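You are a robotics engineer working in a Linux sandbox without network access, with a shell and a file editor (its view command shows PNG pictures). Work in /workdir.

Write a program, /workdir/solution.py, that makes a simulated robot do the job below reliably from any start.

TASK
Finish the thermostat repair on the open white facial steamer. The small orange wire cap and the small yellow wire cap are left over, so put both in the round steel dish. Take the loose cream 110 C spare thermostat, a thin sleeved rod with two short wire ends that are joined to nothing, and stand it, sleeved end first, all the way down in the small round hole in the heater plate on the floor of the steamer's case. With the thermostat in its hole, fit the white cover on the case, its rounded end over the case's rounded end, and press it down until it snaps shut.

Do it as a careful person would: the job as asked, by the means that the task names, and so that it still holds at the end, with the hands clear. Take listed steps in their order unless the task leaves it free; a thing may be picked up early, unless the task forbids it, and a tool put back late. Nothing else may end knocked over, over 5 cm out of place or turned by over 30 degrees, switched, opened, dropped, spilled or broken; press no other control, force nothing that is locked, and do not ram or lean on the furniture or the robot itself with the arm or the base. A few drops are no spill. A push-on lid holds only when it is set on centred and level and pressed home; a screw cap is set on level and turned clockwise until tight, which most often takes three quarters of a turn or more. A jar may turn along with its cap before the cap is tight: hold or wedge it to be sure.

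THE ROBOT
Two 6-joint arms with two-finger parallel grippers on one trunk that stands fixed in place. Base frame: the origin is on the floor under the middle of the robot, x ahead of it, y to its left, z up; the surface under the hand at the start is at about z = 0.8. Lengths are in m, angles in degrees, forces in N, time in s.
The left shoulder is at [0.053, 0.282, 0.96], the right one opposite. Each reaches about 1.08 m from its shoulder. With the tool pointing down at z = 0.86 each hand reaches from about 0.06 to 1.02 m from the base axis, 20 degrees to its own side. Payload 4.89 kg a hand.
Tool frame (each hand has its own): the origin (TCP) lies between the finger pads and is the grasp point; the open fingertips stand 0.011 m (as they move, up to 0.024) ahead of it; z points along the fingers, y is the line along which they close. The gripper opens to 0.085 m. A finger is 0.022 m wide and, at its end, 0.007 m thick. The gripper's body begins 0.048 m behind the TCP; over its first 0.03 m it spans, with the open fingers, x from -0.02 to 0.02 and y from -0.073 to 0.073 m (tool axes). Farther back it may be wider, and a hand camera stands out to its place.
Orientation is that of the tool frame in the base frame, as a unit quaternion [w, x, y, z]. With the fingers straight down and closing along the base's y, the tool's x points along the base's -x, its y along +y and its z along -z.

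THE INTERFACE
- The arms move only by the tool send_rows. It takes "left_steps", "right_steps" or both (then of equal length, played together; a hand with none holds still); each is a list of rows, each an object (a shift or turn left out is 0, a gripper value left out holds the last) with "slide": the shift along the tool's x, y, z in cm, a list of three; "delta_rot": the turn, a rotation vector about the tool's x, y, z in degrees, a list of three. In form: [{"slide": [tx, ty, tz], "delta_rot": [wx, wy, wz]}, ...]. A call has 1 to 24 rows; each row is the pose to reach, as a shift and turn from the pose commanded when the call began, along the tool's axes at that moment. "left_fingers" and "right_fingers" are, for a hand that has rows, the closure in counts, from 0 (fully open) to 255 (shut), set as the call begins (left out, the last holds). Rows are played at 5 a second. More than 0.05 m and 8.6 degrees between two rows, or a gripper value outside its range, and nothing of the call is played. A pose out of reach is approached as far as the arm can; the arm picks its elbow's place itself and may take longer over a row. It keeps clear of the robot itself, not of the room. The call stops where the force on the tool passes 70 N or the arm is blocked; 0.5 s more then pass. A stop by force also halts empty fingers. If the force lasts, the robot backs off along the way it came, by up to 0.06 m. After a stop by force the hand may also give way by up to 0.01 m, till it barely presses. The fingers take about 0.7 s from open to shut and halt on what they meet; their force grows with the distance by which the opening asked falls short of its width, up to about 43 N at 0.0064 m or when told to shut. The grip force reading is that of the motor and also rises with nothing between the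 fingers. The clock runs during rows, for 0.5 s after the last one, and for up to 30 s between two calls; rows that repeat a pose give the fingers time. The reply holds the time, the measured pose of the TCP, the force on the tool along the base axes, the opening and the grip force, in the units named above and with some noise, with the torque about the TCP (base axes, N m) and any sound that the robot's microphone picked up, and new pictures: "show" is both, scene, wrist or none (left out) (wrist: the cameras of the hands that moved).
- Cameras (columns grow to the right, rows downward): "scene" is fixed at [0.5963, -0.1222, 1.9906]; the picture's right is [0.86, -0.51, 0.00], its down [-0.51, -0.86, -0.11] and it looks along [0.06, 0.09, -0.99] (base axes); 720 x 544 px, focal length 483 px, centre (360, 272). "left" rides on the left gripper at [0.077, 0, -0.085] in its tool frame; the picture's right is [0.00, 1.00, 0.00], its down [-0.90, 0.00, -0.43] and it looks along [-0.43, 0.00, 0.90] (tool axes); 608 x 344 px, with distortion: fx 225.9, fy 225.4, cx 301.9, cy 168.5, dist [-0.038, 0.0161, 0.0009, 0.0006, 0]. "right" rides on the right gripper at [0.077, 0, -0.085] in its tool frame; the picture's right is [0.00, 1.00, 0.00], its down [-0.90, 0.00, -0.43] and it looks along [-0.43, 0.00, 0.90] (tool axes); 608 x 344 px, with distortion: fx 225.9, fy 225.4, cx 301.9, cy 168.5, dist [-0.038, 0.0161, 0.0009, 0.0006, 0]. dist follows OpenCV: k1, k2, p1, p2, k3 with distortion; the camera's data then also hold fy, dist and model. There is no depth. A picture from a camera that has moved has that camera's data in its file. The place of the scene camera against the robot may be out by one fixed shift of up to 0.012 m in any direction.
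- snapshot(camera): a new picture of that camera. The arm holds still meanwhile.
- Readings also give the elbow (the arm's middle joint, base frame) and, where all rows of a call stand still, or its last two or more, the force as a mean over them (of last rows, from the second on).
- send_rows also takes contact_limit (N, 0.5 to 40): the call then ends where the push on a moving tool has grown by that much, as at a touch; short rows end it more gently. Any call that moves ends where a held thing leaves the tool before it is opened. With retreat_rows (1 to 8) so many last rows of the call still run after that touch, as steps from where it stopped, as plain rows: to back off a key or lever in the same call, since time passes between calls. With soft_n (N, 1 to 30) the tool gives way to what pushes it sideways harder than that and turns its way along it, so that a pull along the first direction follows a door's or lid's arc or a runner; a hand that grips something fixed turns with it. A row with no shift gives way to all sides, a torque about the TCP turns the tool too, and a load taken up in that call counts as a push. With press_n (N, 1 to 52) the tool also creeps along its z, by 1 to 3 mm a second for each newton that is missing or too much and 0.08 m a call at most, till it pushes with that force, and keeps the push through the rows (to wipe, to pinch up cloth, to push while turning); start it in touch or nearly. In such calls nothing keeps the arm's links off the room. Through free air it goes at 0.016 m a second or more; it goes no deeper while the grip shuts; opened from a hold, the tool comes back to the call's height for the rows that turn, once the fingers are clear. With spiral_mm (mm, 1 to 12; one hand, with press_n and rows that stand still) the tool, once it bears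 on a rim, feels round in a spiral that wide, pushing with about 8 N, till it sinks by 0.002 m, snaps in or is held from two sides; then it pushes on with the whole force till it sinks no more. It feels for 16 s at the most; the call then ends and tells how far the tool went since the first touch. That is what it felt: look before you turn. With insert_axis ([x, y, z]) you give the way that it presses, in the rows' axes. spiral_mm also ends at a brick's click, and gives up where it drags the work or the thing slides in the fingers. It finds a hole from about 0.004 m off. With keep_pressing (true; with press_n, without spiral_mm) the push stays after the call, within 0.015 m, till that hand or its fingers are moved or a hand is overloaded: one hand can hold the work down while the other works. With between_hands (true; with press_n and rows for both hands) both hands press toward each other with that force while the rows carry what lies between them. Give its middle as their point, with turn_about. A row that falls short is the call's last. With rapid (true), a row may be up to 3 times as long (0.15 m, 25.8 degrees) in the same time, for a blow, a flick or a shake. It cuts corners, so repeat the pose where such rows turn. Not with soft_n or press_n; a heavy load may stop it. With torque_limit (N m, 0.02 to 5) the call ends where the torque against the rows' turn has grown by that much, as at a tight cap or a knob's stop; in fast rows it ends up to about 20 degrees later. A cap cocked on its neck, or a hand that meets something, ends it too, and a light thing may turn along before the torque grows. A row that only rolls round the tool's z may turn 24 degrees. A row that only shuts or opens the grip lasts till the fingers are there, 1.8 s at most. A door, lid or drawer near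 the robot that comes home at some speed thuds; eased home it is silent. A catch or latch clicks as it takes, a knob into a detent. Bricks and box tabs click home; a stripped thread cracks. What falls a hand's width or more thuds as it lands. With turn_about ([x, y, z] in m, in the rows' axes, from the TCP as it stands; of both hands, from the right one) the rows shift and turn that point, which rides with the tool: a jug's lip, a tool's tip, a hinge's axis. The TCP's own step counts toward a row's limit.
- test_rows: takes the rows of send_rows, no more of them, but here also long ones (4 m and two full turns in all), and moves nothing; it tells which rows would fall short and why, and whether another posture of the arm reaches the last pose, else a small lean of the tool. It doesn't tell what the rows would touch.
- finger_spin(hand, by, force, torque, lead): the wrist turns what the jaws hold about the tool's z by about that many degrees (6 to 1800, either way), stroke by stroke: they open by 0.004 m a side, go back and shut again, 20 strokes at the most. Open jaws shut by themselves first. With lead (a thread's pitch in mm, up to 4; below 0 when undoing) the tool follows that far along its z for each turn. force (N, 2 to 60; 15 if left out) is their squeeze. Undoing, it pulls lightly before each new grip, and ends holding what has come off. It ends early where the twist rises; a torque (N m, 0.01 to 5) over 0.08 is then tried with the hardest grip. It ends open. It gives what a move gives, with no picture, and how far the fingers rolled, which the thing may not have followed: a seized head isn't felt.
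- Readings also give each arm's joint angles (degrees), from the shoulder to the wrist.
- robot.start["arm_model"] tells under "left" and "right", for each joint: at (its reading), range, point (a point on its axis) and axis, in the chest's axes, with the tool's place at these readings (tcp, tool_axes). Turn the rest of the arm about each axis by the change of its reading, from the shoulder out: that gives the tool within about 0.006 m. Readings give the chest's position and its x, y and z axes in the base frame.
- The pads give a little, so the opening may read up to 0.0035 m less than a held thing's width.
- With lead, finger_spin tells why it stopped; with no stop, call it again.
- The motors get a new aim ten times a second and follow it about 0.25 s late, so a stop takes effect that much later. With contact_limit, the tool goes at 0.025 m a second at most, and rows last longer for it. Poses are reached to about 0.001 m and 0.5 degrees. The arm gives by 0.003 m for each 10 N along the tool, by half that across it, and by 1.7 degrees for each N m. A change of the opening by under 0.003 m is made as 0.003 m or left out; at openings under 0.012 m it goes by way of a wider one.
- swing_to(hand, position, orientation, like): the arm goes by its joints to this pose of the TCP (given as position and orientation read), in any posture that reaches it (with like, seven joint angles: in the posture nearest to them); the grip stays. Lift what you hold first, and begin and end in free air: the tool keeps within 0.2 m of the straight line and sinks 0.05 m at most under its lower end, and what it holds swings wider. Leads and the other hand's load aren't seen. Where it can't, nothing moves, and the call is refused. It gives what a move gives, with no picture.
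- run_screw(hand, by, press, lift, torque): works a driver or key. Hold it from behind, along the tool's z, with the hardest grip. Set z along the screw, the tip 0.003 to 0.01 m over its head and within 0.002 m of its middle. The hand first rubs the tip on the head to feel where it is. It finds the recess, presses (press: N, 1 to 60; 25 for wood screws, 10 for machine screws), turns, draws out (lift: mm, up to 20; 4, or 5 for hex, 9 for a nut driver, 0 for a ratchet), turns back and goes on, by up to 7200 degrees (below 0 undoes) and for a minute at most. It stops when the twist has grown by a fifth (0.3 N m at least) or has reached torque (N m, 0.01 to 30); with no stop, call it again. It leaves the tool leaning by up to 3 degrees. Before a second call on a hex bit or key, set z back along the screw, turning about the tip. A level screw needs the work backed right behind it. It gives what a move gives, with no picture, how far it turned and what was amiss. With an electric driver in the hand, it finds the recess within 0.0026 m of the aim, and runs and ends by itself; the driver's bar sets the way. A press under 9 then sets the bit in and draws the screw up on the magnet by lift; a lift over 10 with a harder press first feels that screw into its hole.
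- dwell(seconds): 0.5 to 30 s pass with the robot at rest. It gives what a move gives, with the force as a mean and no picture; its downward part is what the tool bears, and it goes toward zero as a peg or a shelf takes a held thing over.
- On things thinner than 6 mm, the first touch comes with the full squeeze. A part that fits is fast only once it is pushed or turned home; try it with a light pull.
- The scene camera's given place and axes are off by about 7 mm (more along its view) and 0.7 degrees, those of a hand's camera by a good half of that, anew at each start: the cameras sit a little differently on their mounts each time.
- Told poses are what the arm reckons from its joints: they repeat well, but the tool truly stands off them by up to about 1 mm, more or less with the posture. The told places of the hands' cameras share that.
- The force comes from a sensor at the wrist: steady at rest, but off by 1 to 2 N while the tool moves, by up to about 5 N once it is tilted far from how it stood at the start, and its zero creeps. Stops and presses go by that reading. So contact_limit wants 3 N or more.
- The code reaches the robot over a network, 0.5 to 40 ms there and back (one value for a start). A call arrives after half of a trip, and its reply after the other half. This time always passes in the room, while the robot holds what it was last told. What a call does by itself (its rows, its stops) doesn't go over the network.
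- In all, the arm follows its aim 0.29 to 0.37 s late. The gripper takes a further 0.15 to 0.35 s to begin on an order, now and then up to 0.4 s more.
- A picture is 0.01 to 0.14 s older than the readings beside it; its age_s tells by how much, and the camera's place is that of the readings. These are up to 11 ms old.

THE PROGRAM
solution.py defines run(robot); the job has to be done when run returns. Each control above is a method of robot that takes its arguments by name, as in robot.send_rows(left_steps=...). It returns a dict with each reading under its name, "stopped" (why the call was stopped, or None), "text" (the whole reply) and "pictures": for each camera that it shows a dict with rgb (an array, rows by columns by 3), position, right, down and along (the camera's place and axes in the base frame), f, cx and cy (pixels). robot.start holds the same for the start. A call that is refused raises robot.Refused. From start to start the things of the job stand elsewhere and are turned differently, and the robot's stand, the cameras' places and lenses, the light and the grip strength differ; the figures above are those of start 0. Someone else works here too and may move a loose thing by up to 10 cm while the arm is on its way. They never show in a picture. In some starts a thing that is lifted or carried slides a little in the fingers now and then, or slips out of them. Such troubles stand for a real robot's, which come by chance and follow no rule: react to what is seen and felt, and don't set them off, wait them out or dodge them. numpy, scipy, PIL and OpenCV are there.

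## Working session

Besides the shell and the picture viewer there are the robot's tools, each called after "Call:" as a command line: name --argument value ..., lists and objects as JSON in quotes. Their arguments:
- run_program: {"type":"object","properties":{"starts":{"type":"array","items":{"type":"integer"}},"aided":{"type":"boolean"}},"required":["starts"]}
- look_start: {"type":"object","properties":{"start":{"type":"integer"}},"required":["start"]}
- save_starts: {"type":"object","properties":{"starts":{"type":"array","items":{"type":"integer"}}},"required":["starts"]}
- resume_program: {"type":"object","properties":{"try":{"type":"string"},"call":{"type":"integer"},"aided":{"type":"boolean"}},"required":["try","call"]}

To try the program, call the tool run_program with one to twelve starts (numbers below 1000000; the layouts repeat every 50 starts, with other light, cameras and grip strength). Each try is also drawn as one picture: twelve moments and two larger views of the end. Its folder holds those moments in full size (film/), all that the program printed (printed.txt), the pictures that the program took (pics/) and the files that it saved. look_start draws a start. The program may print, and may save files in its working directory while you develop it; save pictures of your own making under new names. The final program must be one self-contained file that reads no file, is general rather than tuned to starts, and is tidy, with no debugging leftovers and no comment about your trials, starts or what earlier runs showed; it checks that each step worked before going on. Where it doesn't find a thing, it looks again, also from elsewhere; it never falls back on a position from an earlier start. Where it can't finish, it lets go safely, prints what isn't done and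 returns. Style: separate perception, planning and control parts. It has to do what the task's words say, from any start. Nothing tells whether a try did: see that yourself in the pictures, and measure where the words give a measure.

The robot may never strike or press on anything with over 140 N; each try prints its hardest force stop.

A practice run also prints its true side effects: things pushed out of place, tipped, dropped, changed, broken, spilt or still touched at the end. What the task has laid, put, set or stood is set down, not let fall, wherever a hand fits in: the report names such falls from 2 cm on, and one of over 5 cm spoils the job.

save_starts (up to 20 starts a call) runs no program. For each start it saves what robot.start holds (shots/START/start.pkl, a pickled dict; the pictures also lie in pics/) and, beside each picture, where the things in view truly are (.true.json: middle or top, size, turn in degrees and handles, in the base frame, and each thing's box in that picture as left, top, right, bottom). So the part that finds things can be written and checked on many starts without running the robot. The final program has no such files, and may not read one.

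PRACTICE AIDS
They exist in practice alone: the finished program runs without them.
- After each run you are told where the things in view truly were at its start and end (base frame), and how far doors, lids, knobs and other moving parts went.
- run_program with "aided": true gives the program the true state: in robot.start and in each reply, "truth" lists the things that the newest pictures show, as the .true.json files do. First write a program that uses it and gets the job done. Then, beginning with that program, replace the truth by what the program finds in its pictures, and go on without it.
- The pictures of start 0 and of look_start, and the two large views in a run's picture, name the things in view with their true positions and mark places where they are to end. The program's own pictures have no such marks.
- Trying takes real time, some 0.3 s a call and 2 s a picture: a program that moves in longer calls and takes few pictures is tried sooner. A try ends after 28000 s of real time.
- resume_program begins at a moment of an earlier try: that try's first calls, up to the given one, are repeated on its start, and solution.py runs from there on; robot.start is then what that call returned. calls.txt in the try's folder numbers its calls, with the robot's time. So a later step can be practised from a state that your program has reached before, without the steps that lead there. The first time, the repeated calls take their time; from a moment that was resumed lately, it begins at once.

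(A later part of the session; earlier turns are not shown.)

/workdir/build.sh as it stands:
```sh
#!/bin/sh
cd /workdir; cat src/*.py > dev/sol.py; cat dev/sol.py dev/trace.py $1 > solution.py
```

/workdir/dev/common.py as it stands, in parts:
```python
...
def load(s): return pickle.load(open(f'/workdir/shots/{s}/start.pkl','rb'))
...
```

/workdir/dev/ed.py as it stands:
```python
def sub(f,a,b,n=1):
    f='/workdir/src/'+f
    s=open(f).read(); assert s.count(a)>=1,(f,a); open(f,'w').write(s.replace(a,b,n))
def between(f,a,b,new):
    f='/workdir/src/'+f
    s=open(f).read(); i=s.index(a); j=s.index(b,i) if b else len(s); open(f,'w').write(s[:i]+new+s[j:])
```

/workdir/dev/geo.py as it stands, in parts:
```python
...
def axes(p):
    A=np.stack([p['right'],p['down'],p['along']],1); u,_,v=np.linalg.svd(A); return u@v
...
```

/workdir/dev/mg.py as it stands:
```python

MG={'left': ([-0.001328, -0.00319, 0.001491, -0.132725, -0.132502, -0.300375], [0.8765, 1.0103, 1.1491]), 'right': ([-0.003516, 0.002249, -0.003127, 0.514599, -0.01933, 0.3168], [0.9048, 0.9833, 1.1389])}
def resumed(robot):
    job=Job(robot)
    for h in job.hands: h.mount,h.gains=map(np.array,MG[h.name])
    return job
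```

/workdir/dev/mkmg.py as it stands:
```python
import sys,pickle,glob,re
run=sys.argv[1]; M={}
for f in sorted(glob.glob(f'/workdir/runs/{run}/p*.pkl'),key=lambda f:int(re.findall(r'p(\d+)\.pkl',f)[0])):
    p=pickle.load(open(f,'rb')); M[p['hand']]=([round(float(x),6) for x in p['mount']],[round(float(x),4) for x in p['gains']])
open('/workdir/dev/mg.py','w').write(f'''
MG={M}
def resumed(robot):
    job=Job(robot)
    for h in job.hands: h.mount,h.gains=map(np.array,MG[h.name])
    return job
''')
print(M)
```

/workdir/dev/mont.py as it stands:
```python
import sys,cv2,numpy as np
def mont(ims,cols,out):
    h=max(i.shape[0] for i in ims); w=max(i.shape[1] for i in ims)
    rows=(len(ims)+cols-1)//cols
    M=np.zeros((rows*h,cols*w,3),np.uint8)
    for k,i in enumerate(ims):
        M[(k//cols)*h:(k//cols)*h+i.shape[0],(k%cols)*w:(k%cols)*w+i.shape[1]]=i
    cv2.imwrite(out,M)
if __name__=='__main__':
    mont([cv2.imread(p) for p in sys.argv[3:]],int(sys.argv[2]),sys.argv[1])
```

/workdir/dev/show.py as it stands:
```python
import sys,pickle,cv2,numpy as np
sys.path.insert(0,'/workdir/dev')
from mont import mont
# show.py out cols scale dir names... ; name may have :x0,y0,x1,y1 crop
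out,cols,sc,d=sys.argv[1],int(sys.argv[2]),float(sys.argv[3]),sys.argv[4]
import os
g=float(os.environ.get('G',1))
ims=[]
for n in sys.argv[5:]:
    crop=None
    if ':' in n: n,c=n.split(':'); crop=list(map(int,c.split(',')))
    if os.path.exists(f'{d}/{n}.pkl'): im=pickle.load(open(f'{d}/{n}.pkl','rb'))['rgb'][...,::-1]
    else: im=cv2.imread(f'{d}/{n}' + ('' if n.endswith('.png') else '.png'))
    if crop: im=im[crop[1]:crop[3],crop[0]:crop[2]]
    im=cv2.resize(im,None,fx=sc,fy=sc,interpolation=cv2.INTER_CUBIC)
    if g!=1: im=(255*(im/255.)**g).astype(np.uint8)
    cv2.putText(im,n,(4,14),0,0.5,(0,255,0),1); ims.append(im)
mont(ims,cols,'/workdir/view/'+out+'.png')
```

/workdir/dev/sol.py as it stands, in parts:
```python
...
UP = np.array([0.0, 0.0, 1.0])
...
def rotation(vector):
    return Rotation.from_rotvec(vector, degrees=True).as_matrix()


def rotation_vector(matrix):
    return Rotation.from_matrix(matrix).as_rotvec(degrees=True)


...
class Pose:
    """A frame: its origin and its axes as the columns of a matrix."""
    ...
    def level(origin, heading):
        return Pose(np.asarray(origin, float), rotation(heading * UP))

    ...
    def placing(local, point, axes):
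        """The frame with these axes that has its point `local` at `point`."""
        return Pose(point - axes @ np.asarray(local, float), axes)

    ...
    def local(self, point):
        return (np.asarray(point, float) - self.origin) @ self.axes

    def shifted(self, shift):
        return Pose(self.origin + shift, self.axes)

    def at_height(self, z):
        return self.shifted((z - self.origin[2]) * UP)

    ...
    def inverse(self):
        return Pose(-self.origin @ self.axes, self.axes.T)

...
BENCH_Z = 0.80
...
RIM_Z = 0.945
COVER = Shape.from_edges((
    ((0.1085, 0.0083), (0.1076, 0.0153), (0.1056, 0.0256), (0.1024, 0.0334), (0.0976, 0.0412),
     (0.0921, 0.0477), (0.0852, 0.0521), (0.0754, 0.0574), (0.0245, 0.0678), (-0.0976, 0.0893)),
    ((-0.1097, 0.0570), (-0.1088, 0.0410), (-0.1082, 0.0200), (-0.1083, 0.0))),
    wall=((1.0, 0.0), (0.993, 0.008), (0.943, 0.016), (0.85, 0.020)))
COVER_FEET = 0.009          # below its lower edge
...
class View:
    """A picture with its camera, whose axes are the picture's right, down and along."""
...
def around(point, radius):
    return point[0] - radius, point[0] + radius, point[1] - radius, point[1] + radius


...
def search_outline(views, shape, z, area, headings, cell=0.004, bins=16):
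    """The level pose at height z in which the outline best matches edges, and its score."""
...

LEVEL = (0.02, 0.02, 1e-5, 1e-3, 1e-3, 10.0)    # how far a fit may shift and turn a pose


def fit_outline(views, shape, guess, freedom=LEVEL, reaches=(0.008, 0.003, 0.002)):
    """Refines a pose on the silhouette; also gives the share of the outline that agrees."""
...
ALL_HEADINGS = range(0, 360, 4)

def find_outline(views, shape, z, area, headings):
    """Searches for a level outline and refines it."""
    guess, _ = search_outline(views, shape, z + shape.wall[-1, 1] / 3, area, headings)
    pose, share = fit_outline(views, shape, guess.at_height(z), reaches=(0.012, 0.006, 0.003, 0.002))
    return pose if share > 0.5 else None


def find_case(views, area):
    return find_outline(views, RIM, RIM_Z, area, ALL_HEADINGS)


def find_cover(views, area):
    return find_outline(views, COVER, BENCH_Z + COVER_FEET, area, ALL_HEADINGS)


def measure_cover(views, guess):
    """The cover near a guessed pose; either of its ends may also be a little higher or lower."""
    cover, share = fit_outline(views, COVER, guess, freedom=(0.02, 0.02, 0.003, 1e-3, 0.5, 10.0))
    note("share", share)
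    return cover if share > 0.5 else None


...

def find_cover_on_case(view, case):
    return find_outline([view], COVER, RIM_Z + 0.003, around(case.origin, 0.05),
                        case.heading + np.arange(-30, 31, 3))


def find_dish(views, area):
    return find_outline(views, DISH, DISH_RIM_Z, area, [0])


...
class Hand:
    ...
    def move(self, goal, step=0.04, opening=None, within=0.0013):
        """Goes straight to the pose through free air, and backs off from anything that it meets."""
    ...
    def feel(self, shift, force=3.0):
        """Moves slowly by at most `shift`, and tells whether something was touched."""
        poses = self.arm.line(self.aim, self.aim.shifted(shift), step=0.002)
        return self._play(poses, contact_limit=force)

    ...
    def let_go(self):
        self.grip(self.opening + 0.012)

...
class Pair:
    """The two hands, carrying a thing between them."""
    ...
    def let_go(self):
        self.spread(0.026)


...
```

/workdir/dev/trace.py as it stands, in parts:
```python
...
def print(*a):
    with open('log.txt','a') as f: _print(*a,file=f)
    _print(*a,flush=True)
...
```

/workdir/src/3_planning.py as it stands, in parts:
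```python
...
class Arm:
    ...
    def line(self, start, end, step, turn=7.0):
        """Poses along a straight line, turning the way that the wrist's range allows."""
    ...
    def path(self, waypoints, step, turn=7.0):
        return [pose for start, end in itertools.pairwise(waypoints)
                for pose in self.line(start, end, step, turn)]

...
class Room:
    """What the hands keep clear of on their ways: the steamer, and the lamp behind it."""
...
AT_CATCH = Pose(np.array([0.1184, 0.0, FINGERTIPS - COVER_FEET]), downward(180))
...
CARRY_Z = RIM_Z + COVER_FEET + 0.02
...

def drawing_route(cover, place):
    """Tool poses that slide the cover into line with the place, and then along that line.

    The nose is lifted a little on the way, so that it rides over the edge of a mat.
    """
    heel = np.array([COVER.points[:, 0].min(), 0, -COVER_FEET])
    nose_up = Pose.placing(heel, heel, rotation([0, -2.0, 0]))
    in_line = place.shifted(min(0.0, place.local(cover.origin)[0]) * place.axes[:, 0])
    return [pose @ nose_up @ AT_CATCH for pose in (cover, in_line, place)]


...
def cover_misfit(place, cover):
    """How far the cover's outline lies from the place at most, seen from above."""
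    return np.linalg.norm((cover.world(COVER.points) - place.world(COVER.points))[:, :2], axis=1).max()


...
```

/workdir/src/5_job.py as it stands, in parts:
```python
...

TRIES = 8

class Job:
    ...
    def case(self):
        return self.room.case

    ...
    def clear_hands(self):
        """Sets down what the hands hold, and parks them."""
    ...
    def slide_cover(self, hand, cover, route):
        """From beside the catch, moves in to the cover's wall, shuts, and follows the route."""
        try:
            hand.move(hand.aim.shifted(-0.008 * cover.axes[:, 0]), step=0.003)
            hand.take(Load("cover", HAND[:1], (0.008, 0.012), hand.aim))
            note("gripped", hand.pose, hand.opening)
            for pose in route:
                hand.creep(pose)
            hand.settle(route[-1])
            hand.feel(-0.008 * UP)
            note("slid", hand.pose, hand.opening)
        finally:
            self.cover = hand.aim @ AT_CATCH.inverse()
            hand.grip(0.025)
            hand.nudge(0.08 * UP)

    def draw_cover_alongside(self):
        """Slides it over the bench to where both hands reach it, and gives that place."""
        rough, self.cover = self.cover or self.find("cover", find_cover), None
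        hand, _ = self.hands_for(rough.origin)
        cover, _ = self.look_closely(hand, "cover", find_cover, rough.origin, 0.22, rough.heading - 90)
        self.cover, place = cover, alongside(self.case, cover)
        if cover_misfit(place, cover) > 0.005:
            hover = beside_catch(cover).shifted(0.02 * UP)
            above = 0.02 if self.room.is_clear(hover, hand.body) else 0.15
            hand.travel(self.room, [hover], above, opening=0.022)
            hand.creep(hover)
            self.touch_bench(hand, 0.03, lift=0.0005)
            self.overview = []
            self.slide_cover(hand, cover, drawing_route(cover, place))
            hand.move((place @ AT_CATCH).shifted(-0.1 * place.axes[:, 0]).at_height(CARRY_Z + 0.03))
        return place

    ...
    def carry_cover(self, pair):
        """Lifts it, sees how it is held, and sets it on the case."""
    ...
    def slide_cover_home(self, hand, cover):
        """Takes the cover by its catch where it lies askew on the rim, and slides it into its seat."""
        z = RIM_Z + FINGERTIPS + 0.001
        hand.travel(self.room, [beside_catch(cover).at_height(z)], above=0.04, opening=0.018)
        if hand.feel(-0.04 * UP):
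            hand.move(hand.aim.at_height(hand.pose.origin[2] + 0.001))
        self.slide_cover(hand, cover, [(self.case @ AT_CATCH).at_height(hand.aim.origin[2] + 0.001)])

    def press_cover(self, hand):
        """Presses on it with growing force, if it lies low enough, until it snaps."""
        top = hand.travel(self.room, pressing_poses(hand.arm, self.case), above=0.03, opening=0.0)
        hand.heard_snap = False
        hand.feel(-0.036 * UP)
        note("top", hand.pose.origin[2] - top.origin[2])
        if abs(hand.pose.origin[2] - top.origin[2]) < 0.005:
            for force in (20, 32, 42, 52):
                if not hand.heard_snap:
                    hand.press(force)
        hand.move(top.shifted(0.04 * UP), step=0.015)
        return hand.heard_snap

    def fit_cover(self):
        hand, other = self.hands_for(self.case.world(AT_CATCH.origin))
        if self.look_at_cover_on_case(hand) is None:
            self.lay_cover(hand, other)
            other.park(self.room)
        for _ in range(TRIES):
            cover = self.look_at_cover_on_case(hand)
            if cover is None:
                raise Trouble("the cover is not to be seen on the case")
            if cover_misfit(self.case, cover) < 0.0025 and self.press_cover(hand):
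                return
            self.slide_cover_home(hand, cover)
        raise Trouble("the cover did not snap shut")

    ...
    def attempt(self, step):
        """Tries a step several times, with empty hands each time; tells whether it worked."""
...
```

View /workdir/view/a.png

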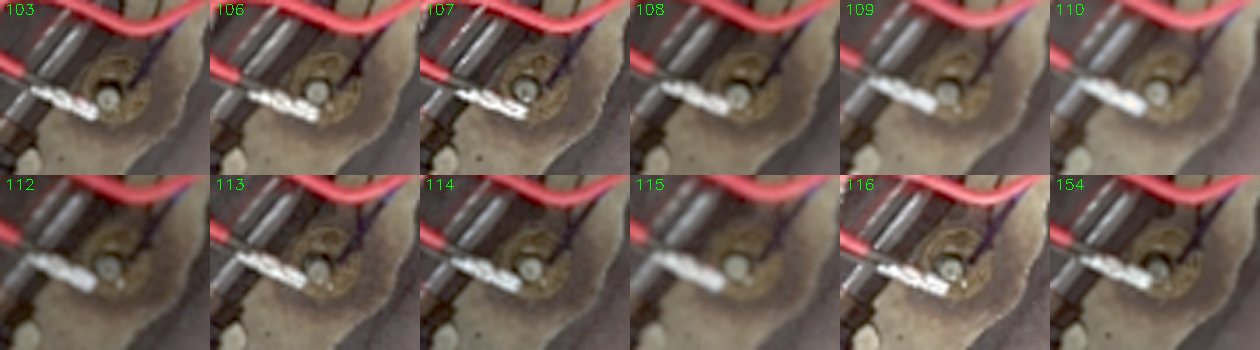

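```bash
cd /workdir && python3 - <<'EOF'
import sys; sys.path.insert(0,'dev')
from ed import sub, between
sub('3_planning.py','''def drawing_route(cover, place):
    """Tool poses that slide the cover into line with the place, and then along that line.

    The nose is lifted a little on the way, so that it rides over the edge of a mat.
    """
    heel = np.array([COVER.points[:, 0].min(), 0, -COVER_FEET])
    nose_up = Pose.placing(heel, heel, rotation([0, -2.0, 0]))
    in_line = place.shifted(min(0.0, place.local(cover.origin)[0]) * place.axes[:, 0])
    return [pose @ nose_up @ AT_CATCH for pose in (cover, in_line, place)]
''','''def drawing_route(cover, place, grip_z):
    """Tool poses that slide the cover into line with the place, and then along that line.

    The nose is lifted a little on the way, so that it rides over the edge of a mat.
    """
    heel = np.array([COVER.points[:, 0].min(), 0, -COVER_FEET])
    nose_up = Pose.placing(heel, heel, rotation([0, -2.5, 0]))
    in_line = place.shifted(min(0.0, place.local(cover.origin)[0]) * place.axes[:, 0])
    return [pose.at_height(grip_z - AT_CATCH.origin[2]) @ nose_up @ AT_CATCH
            for pose in (cover, in_line, place)]
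''')
sub('5_job.py','drawing_route(cover, place))','drawing_route(cover, place, hand.aim.origin[2]))')
sub('5_job.py','''            hand.feel(-0.008 * UP)
''','''            hand.feel(-0.01 * UP)
''')
sub('5_job.py','TRIES = 8','TRIES = 12')
sub('5_job.py','''        hand.heard_snap = False
''','')
sub('5_job.py','''            if cover_misfit(self.case, cover) < 0.0025 and self.press_cover(hand):
                return
            self.slide_cover_home(hand, cover)
''','''            if hand.heard_snap:
                return
            if cover_misfit(self.case, cover) > 0.0025 or not self.press_cover(hand):
                self.slide_cover_home(hand, cover)
''')
EOF
grep -n "" runs/041_start48/log.txt | grep "held\|span" | cut -c1-120; awk '$2>364 && $2<373' runs/041_start48/calls.txt | tr '\n' ';'; python3 dev/mkmg.py 041_start48 >/dev/null
cat > dev/x.py <<'EOF'

QUIET=('found','close','dark','share','span','carried','held','   off')
_cr=carrying_route
def run(robot):
    global carrying_route
    carrying_route=lambda cover,case: _cr(cover,case@Pose.level([OFF[0],OFF[1],0],OFF[2]))
    job=resumed(robot); L,R=job.hands
    job.room=Room(Pose.level([0.6952,-0.0581,0.945],89.91))
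    pair=Pair(L,R); pair.take=lambda span: None
    job.carry_cover(pair); pair.let_go()
    for hand in pair.hands: hand.move(hand.aim.at_height(max(hand.aim.origin[2] + 0.03, CARRY_Z + 0.02)), step=0.02)
    print(job.attempt(job.fit_cover)); job.clear_hands()
EOF
echo "OFF=(0.005,0.0,0)" > dev/o.py; ./build.sh "dev/mg.py dev/x.py dev/o.py"
```

```text
46:[366 p39] span 0.2535 [0.8648, -0.2568, 0.8278] h91.20
48:[368 p41] held [0.8667, -0.2562, 0.8285] h90.99 [0.0006, -0.0012, -0.0184] h-0.32 [ 0.   -0.3  -0.32] [([0.867, -0.25
252 366.4 s send_rows;253 367.9 s send_rows;254 367.9 s snapshot;255 367.9 s snapshot;256 367.9 s snapshot;257 368.0 s test_rows;258 368.0 s test_rows;259 371.8 s send_rows;260 371.8 s snapshot;
```

Call:
resume_program --try "041_start48" --call 252 --aided true

```text
start 48: the program ran to its end; ended at 739 s after 335 calls; force stops 0; side effects: none; picture: runs/043_start48/film.png
truly, at the start (base frame, m): wire cap middle [0.944, 0.266, 0.81], turned 96.0 degrees; steel parts dish middle [0.424, 0.23, 0.821], turned 89.0 degrees; wire cap middle [0.952, 0.227, 0.81], turned 79.0 degrees; spare thermostat middle [0.451, -0.2, 0.804], turned 90.0 degrees; facial steamer middle [0.695, -0.058, 0.875], turned -90.0 degrees; steam nozzle middle [0.695, -0.3, 0.87], turned to 0.0 degrees (shut 0.0, open 90.0); white switch lead middle [0.655, 0.013, 0.9]; steamer power switch middle [0.592, -0.019, 0.884], turned to -25.0 degrees (shut -25.0, open 25.0); white lamp lead middle [0.669, 0.026, 0.881]; red wire middle [0.696, -0.01, 0.884]; heat knob middle [0.595, -0.074, 0.889], turned to 35.0 degrees (shut -35.0, open 35.0); blue wire middle [0.711, 0.014, 0.871]; brown wire middle [0.669, 0.005, 0.851]; red wire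 splice middle [0.705, -0.048, 0.882], turned 106.0 degrees; heater wire middle [0.712, -0.002, 0.857]; thermostat lead middle [0.649, -0.03, 0.842]
truly, at the end (base frame, m): wire cap middle [0.425, 0.247, 0.819], turned 81.0 degrees; steel parts dish middle [0.424, 0.23, 0.821], turned 89.0 degrees; wire cap middle [0.417, 0.214, 0.819], turned 81.0 degrees; facial steamer middle [0.695, -0.058, 0.875], turned -90.0 degrees; pliers middle [0.609, -0.568, 0.808], turned -15.0 degrees; steamer cord middle [0.593, 0.441, 0.807]; fuse test button middle [0.644, 0.63, 0.831], slid to -0.0 (shut 0.0, open 0.002)
truly, parts that move: steam nozzle turns from 0 (shut) to 90 (open) degrees: 0 at the start, 0 to 0 on the way, 0 at the end; steamer power switch turns from -25 (shut) to 25 (open) degrees: -25 at the start, -25 to -25 on the way, -25 at the end; heat knob turns from -35 (shut) to 35 (open) degrees: 35 at the start, 35 to 35 on the way, 35 at the end; fuse test button slides from 0 (shut) to 2 (open) mm: -0 at the start, -0 to -0 on the way, -0 at the end; outlet breaker turns from -25 (shut) to 25 (open) degrees: 25 at the start, 25 to 25 on the way, 25 at the end; work lamp switch turns from -25 (shut) to 25 (open) degrees: 25 at the start, 25 to 25 on the way, 25 at the end; soldering station dial turns from 0 (shut) to 270 (open) degrees: 0 at the start, 0 to 0 on the way, 0 at the end
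[0.942, 0.977])]
[524 p29] seat None None [([0.696, -0.051, 0.959], -90.0, 1, [0.942, 0.977])]
[528 p30] seat [0.0013, -0.0044, 0.003] h0.34 0.0054 [([0.696, -0.051, 0.959], -90.0, 1, [0.942, 0.977])]
[531 p31] seat None None [([0.696, -0.051, 0.959], -90.0, 1, [0.942, 0.977])]
[533 p32] seat None None [([0.696, -0.051, 0.959], -90.0, 1, [0.942, 0.977])]
[537 p33] seat None None [([0.696, -0.051, 0.959], -90.0, 1, [0.942, 0.977])]
Trouble: the cover is not to be seen on the case.
[549 p34] seat None None [([0.696, -0.051, 0.959], -90.0, 1, [0.942, 0.977])]
[551 p35] seat None None [([0.696, -0.051, 0.959], -90.0, 1, [0.942, 0.977])]
[555 p36] seat None None [([0.696, -0.051, 0.959], -90.0, 1, [0.942, 0.977])]
Trouble: the steamer is no longer where it was seen.
[577 p40] seat None None [([0.696, -0.051, 0.959], -90.0, 1, [0.942, 0.977])]
[579 p41] seat None None [([0.696, -0.051, 0.959], -90.0, 1, [0.942, 0.977])]
[583 p42] seat None None [([0.696, -0.051, 0.959], -90.0, 1, [0.942, 0.977])]
Trouble: the steamer is no longer where it was seen.
[605 p46] seat None None [([0.696, -0.051, 0.959], -90.0, 1, [0.942, 0.977])]
[607 p47] seat None None [([0.696, -0.051, 0.959], -90.0, 1, [0.942, 0.977])]
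[611 p48] seat None None [([0.696, -0.051, 0.959], -90.0, 1, [0.942, 0.977])]
Trouble: the steamer is no longer where it was seen.
[633 p52] seat None None [([0.696, -0.051, 0.959], -90.0, 1, [0.942, 0.977])]
[635 p53] seat None None [([0.696, -0.051, 0.959], -90.0, 1, [0.942, 0.977])]
[639 p54] seat None None [([0.696, -0.051, 0.959], -90.0, 1, [0.942, 0.977])]
Trouble: the steamer is no longer where it was seen.
[660 p58] seat None None [([0.696, -0.051, 0.959], -90.0, 1, [0.942, 0.977])]
[663 p59] seat None None [([0.696, -0.051, 0.959], -90.0, 1, [0.942, 0.977])]
[667 p60] seat None None [([0.696, -0.051, 0.959], -90.0, 1, [0.942, 0.977])]
Trouble: the steamer is no longer where it was seen.
[688 p64] seat None None [([0.696, -0.051, 0.959], -90.0, 1, [0.942, 0.977])]
[691 p65] seat None None [([0.696, -0.051, 0.959], -90.0, 1, [0.942, 0.977])]
[695 p66] seat None None [([0.696, -0.051, 0.959], -90.0, 1, [0.942, 0.977])]
Trouble: the steamer is no longer where it was seen.
[716 p70] seat None None [([0.696, -0.051, 0.959], -90.0, 1, [0.942, 0.977])]
[719 p71] seat None None [([0.696, -0.051, 0.959], -90.0, 1, [0.942, 0.977])]
[723 p72] seat None None [([0.696, -0.051, 0.959], -90.0, 1, [0.942, 0.977])]
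Trouble: the steamer is no longer where it was seen.
False
```

```bash
cd /workdir && grep -v "dark\|share\| off \|carried" runs/043_start48/log.txt | head -26 | cut -c1-170; G=1.6 python3 dev/show.py a 2 1.0 runs/043_start48 p2 p3 p4 p30
```

```text
[366 p-1] span 0.2539 [0.865, -0.2568, 0.8278] h91.29
[368 p1] held [0.8664, -0.2562, 0.8287] h91.07 [0.0005, -0.0014, -0.0183] h-0.37 [-0.   -0.42 -0.37] [([0.867, -0.255, 0.838], -89.0, 1, [0.82, 0.855])]
[382 p1] laid 0.2550 [ 0.      0.0005 -0.0075] [1.9, 2.4, 1.0] [0.5, -0.5, 0.4] [([0.696, -0.051, 0.959], -90.0, 1, [0.942, 0.977])]
[403 p2] seat None None [([0.696, -0.051, 0.959], -90.0, 1, [0.942, 0.977])]
[405 p3] seat None None [([0.696, -0.051, 0.959], -90.0, 1, [0.942, 0.977])]
[409 p4] seat None None [([0.696, -0.051, 0.959], -90.0, 1, [0.942, 0.977])]
[412 p5] close steamer None
[416 p6] close steamer None
[420 p7] close steamer None
Trouble: the steamer is no longer where it was seen.
[431 p8] seat None None [([0.696, -0.051, 0.959], -90.0, 1, [0.942, 0.977])]
[433 p9] seat None None [([0.696, -0.051, 0.959], -90.0, 1, [0.942, 0.977])]
[437 p10] seat None None [([0.696, -0.051, 0.959], -90.0, 1, [0.942, 0.977])]
[440 p11] close steamer None
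[446 p13] close steamer None
[454 p15] close steamer None
Trouble: the steamer is no longer where it was seen.
[465 p16] seat None None [([0.696, -0.051, 0.959], -90.0, 1, [0.942, 0.977])]
[468 p17] seat None None [([0.696, -0.051, 0.959], -90.0, 1, [0.942, 0.977])]
[472 p18] seat None None [([0.696, -0.051, 0.959], -90.0, 1, [0.942, 0.977])]
[474 p19] close steamer None
[478 p20] close steamer None
[482 p21] close steamer None
Trouble: the steamer is no longer where it was seen.
[494 p22] seat None None [([0.696, -0.051, 0.959], -90.0, 1, [0.942, 0.977])]
[496 p23] seat None None [([0.696, -0.051, 0.959], -90.0, 1, [0.942, 0.977])]
```

View /workdir/view/a.png

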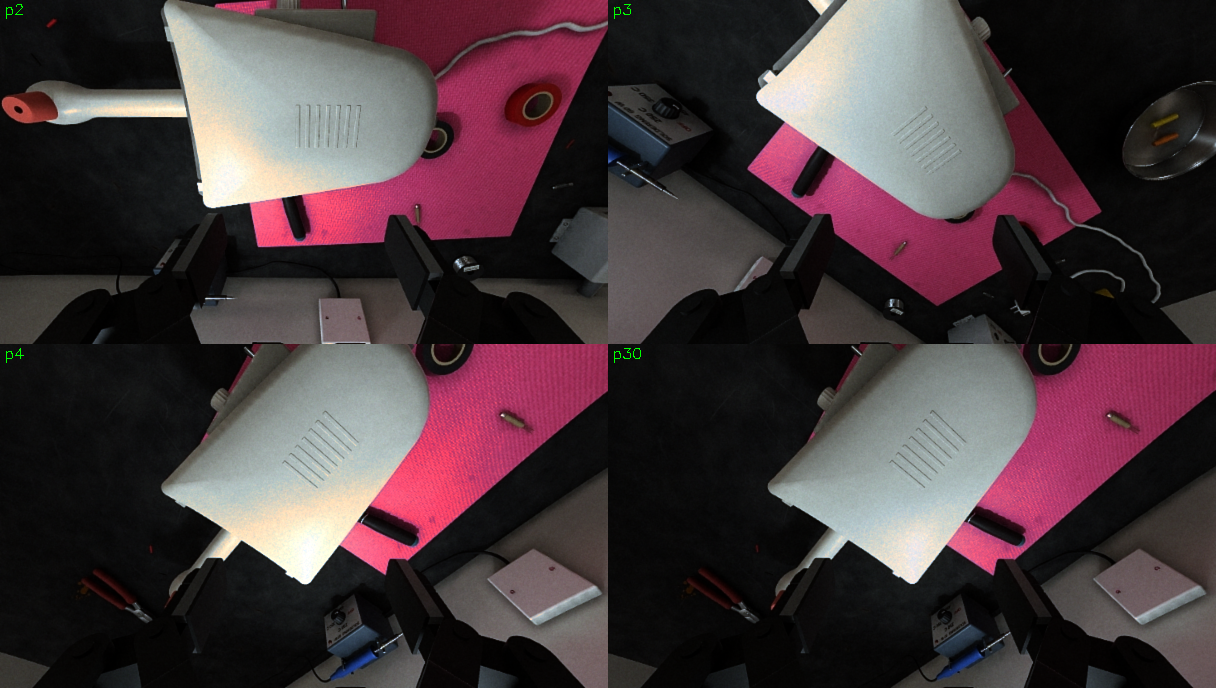

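```bash
cd /workdir && cat > dev/t_seat.py <<'EOF'
import sys,glob,re,pickle,numpy as np
sys.path.insert(0,'/workdir/dev')
from sol import *
import sol; sol.note=lambda *a:None
np.set_printoptions(precision=1,suppress=True)
def V(d,n):
    p=pickle.load(open(f'{d}/p{n}.pkl','rb')); return View(p['rgb'],p['free'],Pose(*p['camera']),p['lens'],p['dist'])
def fit(views,case,fr):
    guess,sc=search_outline(views,COVER,RIM_Z+0.012,around(case.origin,0.05),case.heading+np.arange(-30,31,3))
    c,share=fit_outline(views,COVER,guess.at_height(RIM_Z+0.005),freedom=fr,reaches=(0.012,0.006,0.003,0.002))
    l=case.inverse()@c
    return f"{l.origin*1e3} {rotation_vector(l.axes)} sh{share:.2f} mis{cover_misfit(case,c)*1e3:.1f}"
FR=[(0.02,0.02,0.004,1e-3,1e-3,10),(0.02,0.02,0.004,1.5,1.5,10)]
d='runs/043_start48'; case=Pose.level([0.6952,-0.0581,0.945],89.91)
for ns in ([2],[3],[4],[2,3,4],[8,9,10],[3,4]): print(ns,*[fit([V(d,n) for n in ns],case,f) for f in FR],sep=' | ')
for d in sorted(glob.glob('runs/041_*')+glob.glob('runs/042_*')):
    log=open(d+'/log.txt').read()
    o,h=re.findall(r'close steamer \[([^\]]*)\] h(\S+)',log)[-1]; case=Pose.level(eval(o),float(h))
    n,rest=re.findall(r'p(\d+)\] seat (.*)',log)[-1]
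    print(d[9:],*[fit([V(d,n)],case,f) for f in FR],rest.split(' h')[1][6:60],sep=' | ')
EOF
python3 dev/t_seat.py
```

```text
[2] | [ 6.3 -0.4  8.1] [-0.   0.   0.2] sh1.00 mis6.7 | [ 7.1 -0.2  9.2] [-0.   1.   0.1] sh1.00 mis7.3
[3] | [ 7.5 -1.   5.3] [-0.   0.   0.6] sh0.91 mis8.6 | [ 7.9 -0.8  6.8] [0.3 0.8 0.3] sh0.93 mis8.4
[4] | [ 5.9 -0.2  8.9] [-0.   0.   0.2] sh0.98 mis6.2 | [ 6.9 -0.2  9.5] [0.  1.1 0. ] sh0.98 mis6.9
[2, 3, 4] | [ 6.2 -0.3  8.8] [-0.   0.   0.4] sh0.92 mis6.9 | [ 7.4 -0.1 10.4] [0.  1.3 0. ] sh0.97 mis7.5
[8, 9, 10] | [ 6.  -0.5  7.8] [-0.   0.   0.4] sh0.93 mis6.7 | [ 7.2 -0.2  9.8] [0.  1.3 0. ] sh0.97 mis7.3
[3, 4] | [ 6.  -0.3  9.1] [-0.   0.   0.4] sh0.87 mis6.6 | [ 7.7 -0.1 11. ] [ 0.2  1.6 -0. ] sh0.96 mis7.8
start1 | [ 0.9 -0.2  4. ] [-0.  0.  0.] sh0.88 mis1.0 | [2.  0.4 5.6] [-2.4  1.1  0.1] sh0.96 mis2.3 | .0011 [([0.645, -0.007, 0.956], -90.0, 3, [0.935, 0.97
start11 | [1.  0.3 2.1] [-0.  0. -0.] sh0.99 mis1.1 | [0.9 0.7 3.2] [-0.9  0.  -0. ] sh0.99 mis1.2 | 0.0012 [([0.695, -0.057, 0.953], -90.0, 0, [0.937, 0.9
start26 | [ 1.  -0.6  3.5] [-0.   0.  -0.1] sh0.97 mis1.4 | [ 1.  -0.4  3.9] [-0.5  0.  -0.1] sh0.98 mis1.2 | 0.0014 [([0.646, -0.057, 0.953], -90.0, 0, [0.937, 0.9
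start37 | [0.2 0.7 1.9] [-0.   0.  -0.2] sh0.98 mis1.0 | [0.3 0.8 2.3] [-0.4  0.1 -0.1] sh0.98 mis1.2 | 0.0013 [([0.695, -0.007, 0.953], -90.0, 0, [0.937, 0.9
start48 | [ 0.7 -1.5  4.7] [-0.  0.  0.] sh0.86 mis1.7 | [ 1.7 -0.7  6.9] [-2.5  1.   0.1] sh0.95 mis2.1 | .0022 [([0.696, -0.056, 0.956], -90.0, 3, [0.935, 0.97
start5 | [0.7 0.2 2.2] [-0.  0.  0.] sh1.00 mis0.8 | [0.6 0.5 3. ] [-0.6 -0.   0. ] sh0.99 mis0.9 | 0.0008 [([0.645, 0.043, 0.953], -90.0, 0, [0.937, 0.96
start103 | [0.9 0.2 1.4] [-0.   0.  -0.3] sh0.99 mis1.4 | [0.9 0.3 1.8] [-0.3  0.1 -0.3] sh1.00 mis1.6 | 0.0017 
start106 | [0.9 0.6 1.9] [-0.   0.  -0.1] sh1.00 mis1.4 | [0.9 0.7 2.2] [-0.3  0.  -0.1] sh1.00 mis1.4 | 0.0015 
start107 | [0.3 0.3 1.5] [-0.   0.   0.2] sh0.98 mis0.7 | [0.2 0.5 1.8] [-0.5 -0.1  0.2] sh0.98 mis1.0 | .0009 
start108 | [0.9 0.6 2.8] [-0.  -0.  -0.3] sh0.97 mis1.7 | [0.9 0.7 3. ] [-0.3 -0.1 -0.2] sh0.98 mis1.7 | 0.0017 
start109 | [1.2 0.7 1.9] [-0.  -0.  -0.1] sh0.97 mis1.7 | [1.1 0.7 1.8] [-0.2 -0.2 -0.1] sh0.97 mis1.5 | 0.0019 
start110 | [0.6 0.3 1.9] [-0.   0.  -0.2] sh0.99 mis1.1 | [0.7 0.4 2.2] [-0.2  0.1 -0.2] sh0.99 mis1.3 | 0.0012 
start112 | [ 0.8 -0.1  2.5] [-0.  -0.  -0.1] sh0.96 mis1.0 | [ 0.7 -0.   2.6] [-0.3 -0.1 -0.1] sh0.96 mis0.8 | 0.0011 
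start113 | [ 0.2 -0.5  2.8] [-0.   0.   0.9] sh0.87 mis2.5 | [1.3 0.2 4.7] [-2.5  0.9  0.9] sh0.96 mis3.0 | .0025 
start114 | [0.4 0.7 3.3] [ 0.  -0.  -0.1] sh0.95 mis1.0 | [0.3 0.7 3.2] [-0.1 -0.1 -0.1] sh0.95 mis1.0 | 0.0010 
start115 | [1.1 0.2 2.4] [-0. -0. -0.] sh0.97 mis1.2 | [0.9 0.3 2.6] [-0.2 -0.2  0. ] sh0.96 mis1.0 | 0.0012 
start116 | [0.8 0.1 3.2] [-0.  0. -0.] sh0.97 mis0.8 | [0.6 0.3 3.7] [-0.7 -0.1  0.1] sh0.98 mis0.8 | 0.0008 
start154 | [0.8 0.3 2.2] [-0.  0.  0.] sh1.00 mis0.9 | [0.8 0.4 2.5] [-0.4 -0.   0.1] sh1.00 mis1.0 | .0010 
```

```bash
cd /workdir && python3 - <<'EOF'
import sys; sys.path.insert(0,'dev')
from ed import sub, between
between('2d_things.py','def find_outline(','def find_case(','''def find_outline(views, shape, z, area, headings, freedom=LEVEL):
    """Searches for an outline at about the height and refines it; gives it as a level pose."""
    guess, _ = search_outline(views, shape, z + shape.wall[-1, 1] / 3, area, headings)
    pose, share = fit_outline(views, shape, guess.at_height(z), freedom, (0.012, 0.006, 0.003, 0.002))
    return Pose.level(pose.origin, pose.heading) if share > 0.5 else None


''')
between('2d_things.py','def find_cover_on_case(','def find_dish(','''def find_cover_on_case(view, case):
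    """The cover in its seat, or higher and askew with its lip on the rim."""
    return find_outline([view], COVER, RIM_Z + 0.005, around(case.origin, 0.05),
                        case.heading + np.arange(-30, 31, 3), ASKEW)


''')
sub('2d_things.py','''    return find_outline(views, COVER, BENCH_Z + COVER_FEET, area, ALL_HEADINGS)''','''    return find_outline(views, COVER, BENCH_Z + COVER_FEET, area, ALL_HEADINGS, PITCHED)''')
sub('2d_things.py','''freedom=(0.02, 0.02, 0.003, 1e-3, 0.5, 10.0))''','''PITCHED)''')
sub('2b_outline.py','''LEVEL = (0.02, 0.02, 1e-5, 1e-3, 1e-3, 10.0)    # how far a fit may shift and turn a pose
''','''# How far a fit may shift a pose along its axes, and turn it about them.
LEVEL = (0.02, 0.02, 1e-5, 1e-3, 1e-3, 10.0)
PITCHED = (0.02, 0.02, 0.003, 1e-3, 0.5, 10.0)
ASKEW = (0.02, 0.02, 0.004, 1.5, 1.5, 10.0)
''')
sub('5_job.py','cover_misfit(self.case, cover) > 0.0025','cover_misfit(self.case, cover) > 0.0035')
EOF
./build.sh; cat > dev/t_cov.py <<'EOF'
import sys,glob,re,pickle,numpy as np
sys.path.insert(0,'/workdir/dev')
from sol import *
import sol; sol.note=lambda *a:None
np.set_printoptions(precision=1,suppress=True)
def V(d,n):
    p=pickle.load(open(f'{d}/p{n}.pkl','rb')); return View(p['rgb'],p['free'],Pose(*p['camera']),p['lens'],p['dist'])
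for d in sorted(glob.glob('runs/041_*')+glob.glob('runs/042_*')):
    log=open(d+'/log.txt').read()
    for n,o,h in re.findall(r'p(\d+)\] close cover \[([^\]]*)\] h(\S+)',log):
        old=Pose.level(eval(o),float(h)); c=find_cover([V(d,n)],around(old.origin,0.15))
        print(d[14:],(c.origin-old.origin)*1e3,round(c.heading-old.heading,2),end='; ')
EOF
python3 dev/t_cov.py
```

```text
1 [ 0.  -0.  -0.3] 0.01; 11 [ 0.  -0.  -0.2] 0.0; 26 [ 0.   0.  -0.2] -0.01; 37 [ 0.2 -0.  -0.9] -0.0; 37 [ 0.4 -0.2 -1.1] 0.03; 48 [-0.  -0.   0.1] 0.0; 5 [-0.1  0.   0.3] -0.0; 103 [-0.1  0.   0.4] -0.01; 106 [-0.  0. -0.] 0.0; 107 [ 0.2  0.  -1. ] 0.01; 108 [-0.3  0.   1.2] -0.02; 108 [-0.4 -0.1  1.2] 0.01; 108 [-0.2  0.   0.6] 0.02; 108 [-0.2 -0.1  0.6] 0.02; 109 [ 0.  0. -0.] -0.0; 110 [ 0.   0.  -0.2] 0.0; 112 [ 0.1 -0.1 -0.6] 0.02; 113 [ 0.2  0.  -0.8] 0.0; 114 [ 0.  -0.  -0.2] -0.0; 115 [-0.  -0.2  0.3] 0.01; 116 [ 0.1 -0.  -0.5] 0.01; 154 [-0.2  0.   1. ] -0.01; 154 [-0.2 -0.   0.7] 0.03; 154 [-0.1 -0.   0.4] 0.02; 
```

```bash
cd /workdir && sed -i "s/^QUIET=.*/QUIET=('found','close','dark','share','span','carried','held','   off','gripped'); TRIES=4/" dev/x.py && echo "OFF=(0.005,0.0,0)" > dev/o.py; ./build.sh "dev/mg.py dev/x.py dev/o.py"
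```

```text
(no output)
```

Call:
resume_program --try "041_start48" --call 252 --aided true

```text
start 48: the program ran to its end; ended at 454 s after 70 calls; force stops 0; side effects: none; picture: runs/044_start48/film.png
truly, at the start (base frame, m): wire cap middle [0.944, 0.266, 0.81], turned 96.0 degrees; steel parts dish middle [0.424, 0.23, 0.821], turned 89.0 degrees; wire cap middle [0.952, 0.227, 0.81], turned 79.0 degrees; spare thermostat middle [0.451, -0.2, 0.804], turned 90.0 degrees; facial steamer middle [0.695, -0.058, 0.875], turned -90.0 degrees; steam nozzle middle [0.695, -0.3, 0.87], turned to 0.0 degrees (shut 0.0, open 90.0); white switch lead middle [0.655, 0.013, 0.9]; steamer power switch middle [0.592, -0.019, 0.884], turned to -25.0 degrees (shut -25.0, open 25.0); white lamp lead middle [0.669, 0.026, 0.881]; red wire middle [0.696, -0.01, 0.884]; heat knob middle [0.595, -0.074, 0.889], turned to 35.0 degrees (shut -35.0, open 35.0); blue wire middle [0.711, 0.014, 0.871]; brown wire middle [0.669, 0.005, 0.851]; red wire splice middle [0.705, -0.048, 0.882], turned 106.0 degrees; heater wire middle [0.712, -0.002, 0.857]; thermostat lead middle [0.649, -0.03, 0.842]
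truly, at the end (base frame, m): wire cap middle [0.425, 0.247, 0.819], turned 81.0 degrees; steel parts dish middle [0.424, 0.23, 0.821], turned 89.0 degrees; wire cap middle [0.417, 0.214, 0.819], turned 81.0 degrees; facial steamer middle [0.695, -0.059, 0.875], turned -90.0 degrees; pliers middle [0.609, -0.568, 0.808], turned -15.0 degrees; steamer cord middle [0.594, 0.441, 0.807]; fuse test button middle [0.644, 0.63, 0.831], slid to -0.0 (shut 0.0, open 0.002)
truly, parts that move: steam nozzle turns from 0 (shut) to 90 (open) degrees: 0 at the start, 0 to 0 on the way, 0 at the end; steamer power switch turns from -25 (shut) to 25 (open) degrees: -25 at the start, -25 to -25 on the way, -25 at the end; heat knob turns from -35 (shut) to 35 (open) degrees: 35 at the start, 35 to 35 on the way, 35 at the end; soldering station dial turns from 0 (shut) to 270 (open) degrees: 0 at the start, 0 to 0 on the way, 0 at the end; fuse test button slides from 0 (shut) to 2 (open) mm: -0 at the start, -0 to -0 on the way, -0 at the end
[382 p1] laid 0.2553 [ 0.0002  0.0002 -0.0078] [2.1, 2.3, 1.4] [0.7, -0.2, -0.3] [([0.696, -0.051, 0.959], -90.0, 1, [0.942, 0.977])]
[403 p2] seat [0.0068, -0.0004, 0.0087] h0.27 0.0072 [([0.696, -0.051, 0.959], -90.0, 1, [0.942, 0.977])]
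[403 p3] seat [0.0068, -0.0003, 0.0087] h0.25 0.0073 [([0.696, -0.051, 0.959], -90.0, 1, [0.942, 0.977])]
[423 p3] slid [0.6955, 0.0607, 0.9701] h90.00 0.0100
[432 p4] seat [-0.0001, 0.0004, 0.0037] h0.12 0.0007 [([0.695, -0.058, 0.953], -90.0, 0, [0.937, 0.969])]
[440 p4] top 0.0012
[443 p4]    ! left None snap [0.695, -0.0718, 0.9935] h179.89 0.0000
[449 p5] seat [-0.0005, 0.0003, 0.0035] h0.15 0.0008 [([0.695, -0.059, 0.953], -90.0, 0, [0.937, 0.969])]
True
```

```bash
cd /workdir && echo "OFF=(-0.006,0.004,2)" > dev/o.py; ./build.sh "dev/mg.py dev/x.py dev/o.py"
```

```text
(no output)
```

Call:
resume_program --try "041_start48" --call 252 --aided true

```text
start 48: the program ran to its end; ended at 454 s after 70 calls; force stops 0; side effects: none; picture: runs/045_start48/film.png
truly, at the start (base frame, m): wire cap middle [0.944, 0.266, 0.81], turned 96.0 degrees; steel parts dish middle [0.424, 0.23, 0.821], turned 89.0 degrees; wire cap middle [0.952, 0.227, 0.81], turned 79.0 degrees; spare thermostat middle [0.451, -0.2, 0.804], turned 90.0 degrees; facial steamer middle [0.695, -0.058, 0.875], turned -90.0 degrees; steam nozzle middle [0.695, -0.3, 0.87], turned to 0.0 degrees (shut 0.0, open 90.0); white switch lead middle [0.655, 0.013, 0.9]; steamer power switch middle [0.592, -0.019, 0.884], turned to -25.0 degrees (shut -25.0, open 25.0); white lamp lead middle [0.669, 0.026, 0.881]; red wire middle [0.696, -0.01, 0.884]; heat knob middle [0.595, -0.074, 0.889], turned to 35.0 degrees (shut -35.0, open 35.0); blue wire middle [0.711, 0.014, 0.871]; brown wire middle [0.669, 0.005, 0.851]; red wire splice middle [0.705, -0.048, 0.882], turned 106.0 degrees; heater wire middle [0.712, -0.002, 0.857]; thermostat lead middle [0.649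, -0.03, 0.842]
truly, at the end (base frame, m): wire cap middle [0.425, 0.247, 0.819], turned 81.0 degrees; steel parts dish middle [0.424, 0.23, 0.821], turned 89.0 degrees; wire cap middle [0.417, 0.214, 0.819], turned 81.0 degrees; facial steamer middle [0.695, -0.058, 0.875], turned -90.0 degrees; pliers middle [0.609, -0.568, 0.808], turned -15.0 degrees; steamer cord middle [0.593, 0.441, 0.807]; fuse test button middle [0.644, 0.63, 0.831], slid to -0.0 (shut 0.0, open 0.002)
truly, parts that move: steam nozzle turns from 0 (shut) to 90 (open) degrees: 0 at the start, 0 to 0 on the way, 0 at the end; steamer power switch turns from -25 (shut) to 25 (open) degrees: -25 at the start, -25 to -25 on the way, -25 at the end; heat knob turns from -35 (shut) to 35 (open) degrees: 35 at the start, 35 to 35 on the way, 35 at the end; soldering station dial turns from 0 (shut) to 270 (open) degrees: 0 at the start, 0 to 0 on the way, 0 at the end; fuse test button slides from 0 (shut) to 2 (open) mm: -0 at the start, -0 to -0 on the way, -0 at the end
[382 p1] laid 0.2550 [ 0.0001 -0.0001 -0.0041] [1.8, 2.9, 2.1] [1.0, -0.5, -0.8] [([0.692, -0.063, 0.963], -88.0, 1, [0.945, 0.981])]
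[402 p2] seat [-0.0044, 0.0035, 0.0086] h2.39 0.0098 [([0.692, -0.063, 0.959], -88.0, 2, [0.938, 0.979])]
[402 p3] seat [-0.0045, 0.0035, 0.0085] h2.39 0.0098 [([0.692, -0.063, 0.959], -88.0, 2, [0.938, 0.979])]
[423 p3] slid [0.6951, 0.0601, 0.9701] h89.84 0.0100
[431 p4] seat [0.0006, 0.0008, 0.0034] h-0.18 0.0014 [([0.695, -0.057, 0.953], -90.0, 0, [0.937, 0.969])]
[439 p4] top 0.0011
[442 p4]    ! left None snap [0.6953, -0.0717, 0.9934] h179.89 0.0000
[448 p5] seat [0.0001, 0.0005, 0.0033] h-0.14 0.0008 [([0.695, -0.058, 0.953], -90.0, 0, [0.937, 0.969])]
True
```

```bash
cd /workdir && echo "OFF=(0.0,-0.005,-1.5)" > dev/o.py; ./build.sh "dev/mg.py dev/x.py dev/o.py"
```

```text
(no output)
```

Call:
resume_program --try "041_start48" --call 252 --aided true

```text
start 48: the program ran to its end; ended at 452 s after 68 calls; force stops 0; side effects: none; picture: runs/046_start48/film.png
truly, at the start (base frame, m): wire cap middle [0.944, 0.266, 0.81], turned 96.0 degrees; steel parts dish middle [0.424, 0.23, 0.821], turned 89.0 degrees; wire cap middle [0.952, 0.227, 0.81], turned 79.0 degrees; spare thermostat middle [0.451, -0.2, 0.804], turned 90.0 degrees; facial steamer middle [0.695, -0.058, 0.875], turned -90.0 degrees; steam nozzle middle [0.695, -0.3, 0.87], turned to 0.0 degrees (shut 0.0, open 90.0); white switch lead middle [0.655, 0.013, 0.9]; steamer power switch middle [0.592, -0.019, 0.884], turned to -25.0 degrees (shut -25.0, open 25.0); white lamp lead middle [0.669, 0.026, 0.881]; red wire middle [0.696, -0.01, 0.884]; heat knob middle [0.595, -0.074, 0.889], turned to 35.0 degrees (shut -35.0, open 35.0); blue wire middle [0.711, 0.014, 0.871]; brown wire middle [0.669, 0.005, 0.851]; red wire splice middle [0.705,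 -0.048, 0.882], turned 106.0 degrees; heater wire middle [0.712, -0.002, 0.857]; thermostat lead middle [0.649, -0.03, 0.842]
truly, at the end (base frame, m): wire cap middle [0.425, 0.247, 0.819], turned 81.0 degrees; steel parts dish middle [0.424, 0.23, 0.821], turned 89.0 degrees; wire cap middle [0.417, 0.214, 0.819], turned 81.0 degrees; facial steamer middle [0.695, -0.058, 0.875], turned -90.0 degrees; pliers middle [0.609, -0.568, 0.808], turned -15.0 degrees; steamer cord middle [0.594, 0.441, 0.807]; fuse test button middle [0.644, 0.63, 0.831], slid to -0.0 (shut 0.0, open 0.002)
truly, parts that move: steam nozzle turns from 0 (shut) to 90 (open) degrees: 0 at the start, 0 to 0 on the way, 0 at the end; steamer power switch turns from -25 (shut) to 25 (open) degrees: -25 at the start, -25 to -25 on the way, -25 at the end; heat knob turns from -35 (shut) to 35 (open) degrees: 35 at the start, 35 to 35 on the way, 35 at the end; soldering station dial turns from 0 (shut) to 270 (open) degrees: 0 at the start, 0 to 0 on the way, 0 at the end; fuse test button slides from 0 (shut) to 2 (open) mm: -0 at the start, -0 to -0 on the way, -0 at the end
[382 p1] laid 0.2546 [ 0.0002 -0.0004 -0.0037] [2.3, 2.3, 1.4] [0.6, 0.3, -0.4] [([0.701, -0.057, 0.959], -91.0, 1, [0.941, 0.977])]
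[402 p2] seat [0.0007, -0.0058, 0.008] h-1.07 0.0079 [([0.701, -0.057, 0.959], -91.0, 1, [0.941, 0.977])]
[402 p3] seat [0.0007, -0.0059, 0.0079] h-1.06 0.0079 [([0.701, -0.057, 0.959], -91.0, 1, [0.941, 0.977])]
[421 p3] slid [0.6961, 0.061, 0.9703] h89.68 0.0100
[429 p4] seat [-0.0002, -0.0, 0.0034] h0.16 0.0005 [([0.696, -0.058, 0.953], -90.0, 0, [0.937, 0.969])]
[437 p4] top 0.0011
[440 p4]    ! left None snap [0.6953, -0.0718, 0.9934] h-180.00 0.0000
[446 p5] seat [-0.0002, 0.0008, 0.0034] h0.08 0.0010 [([0.695, -0.058, 0.953], -90.0, 0, [0.937, 0.969])]
True
```

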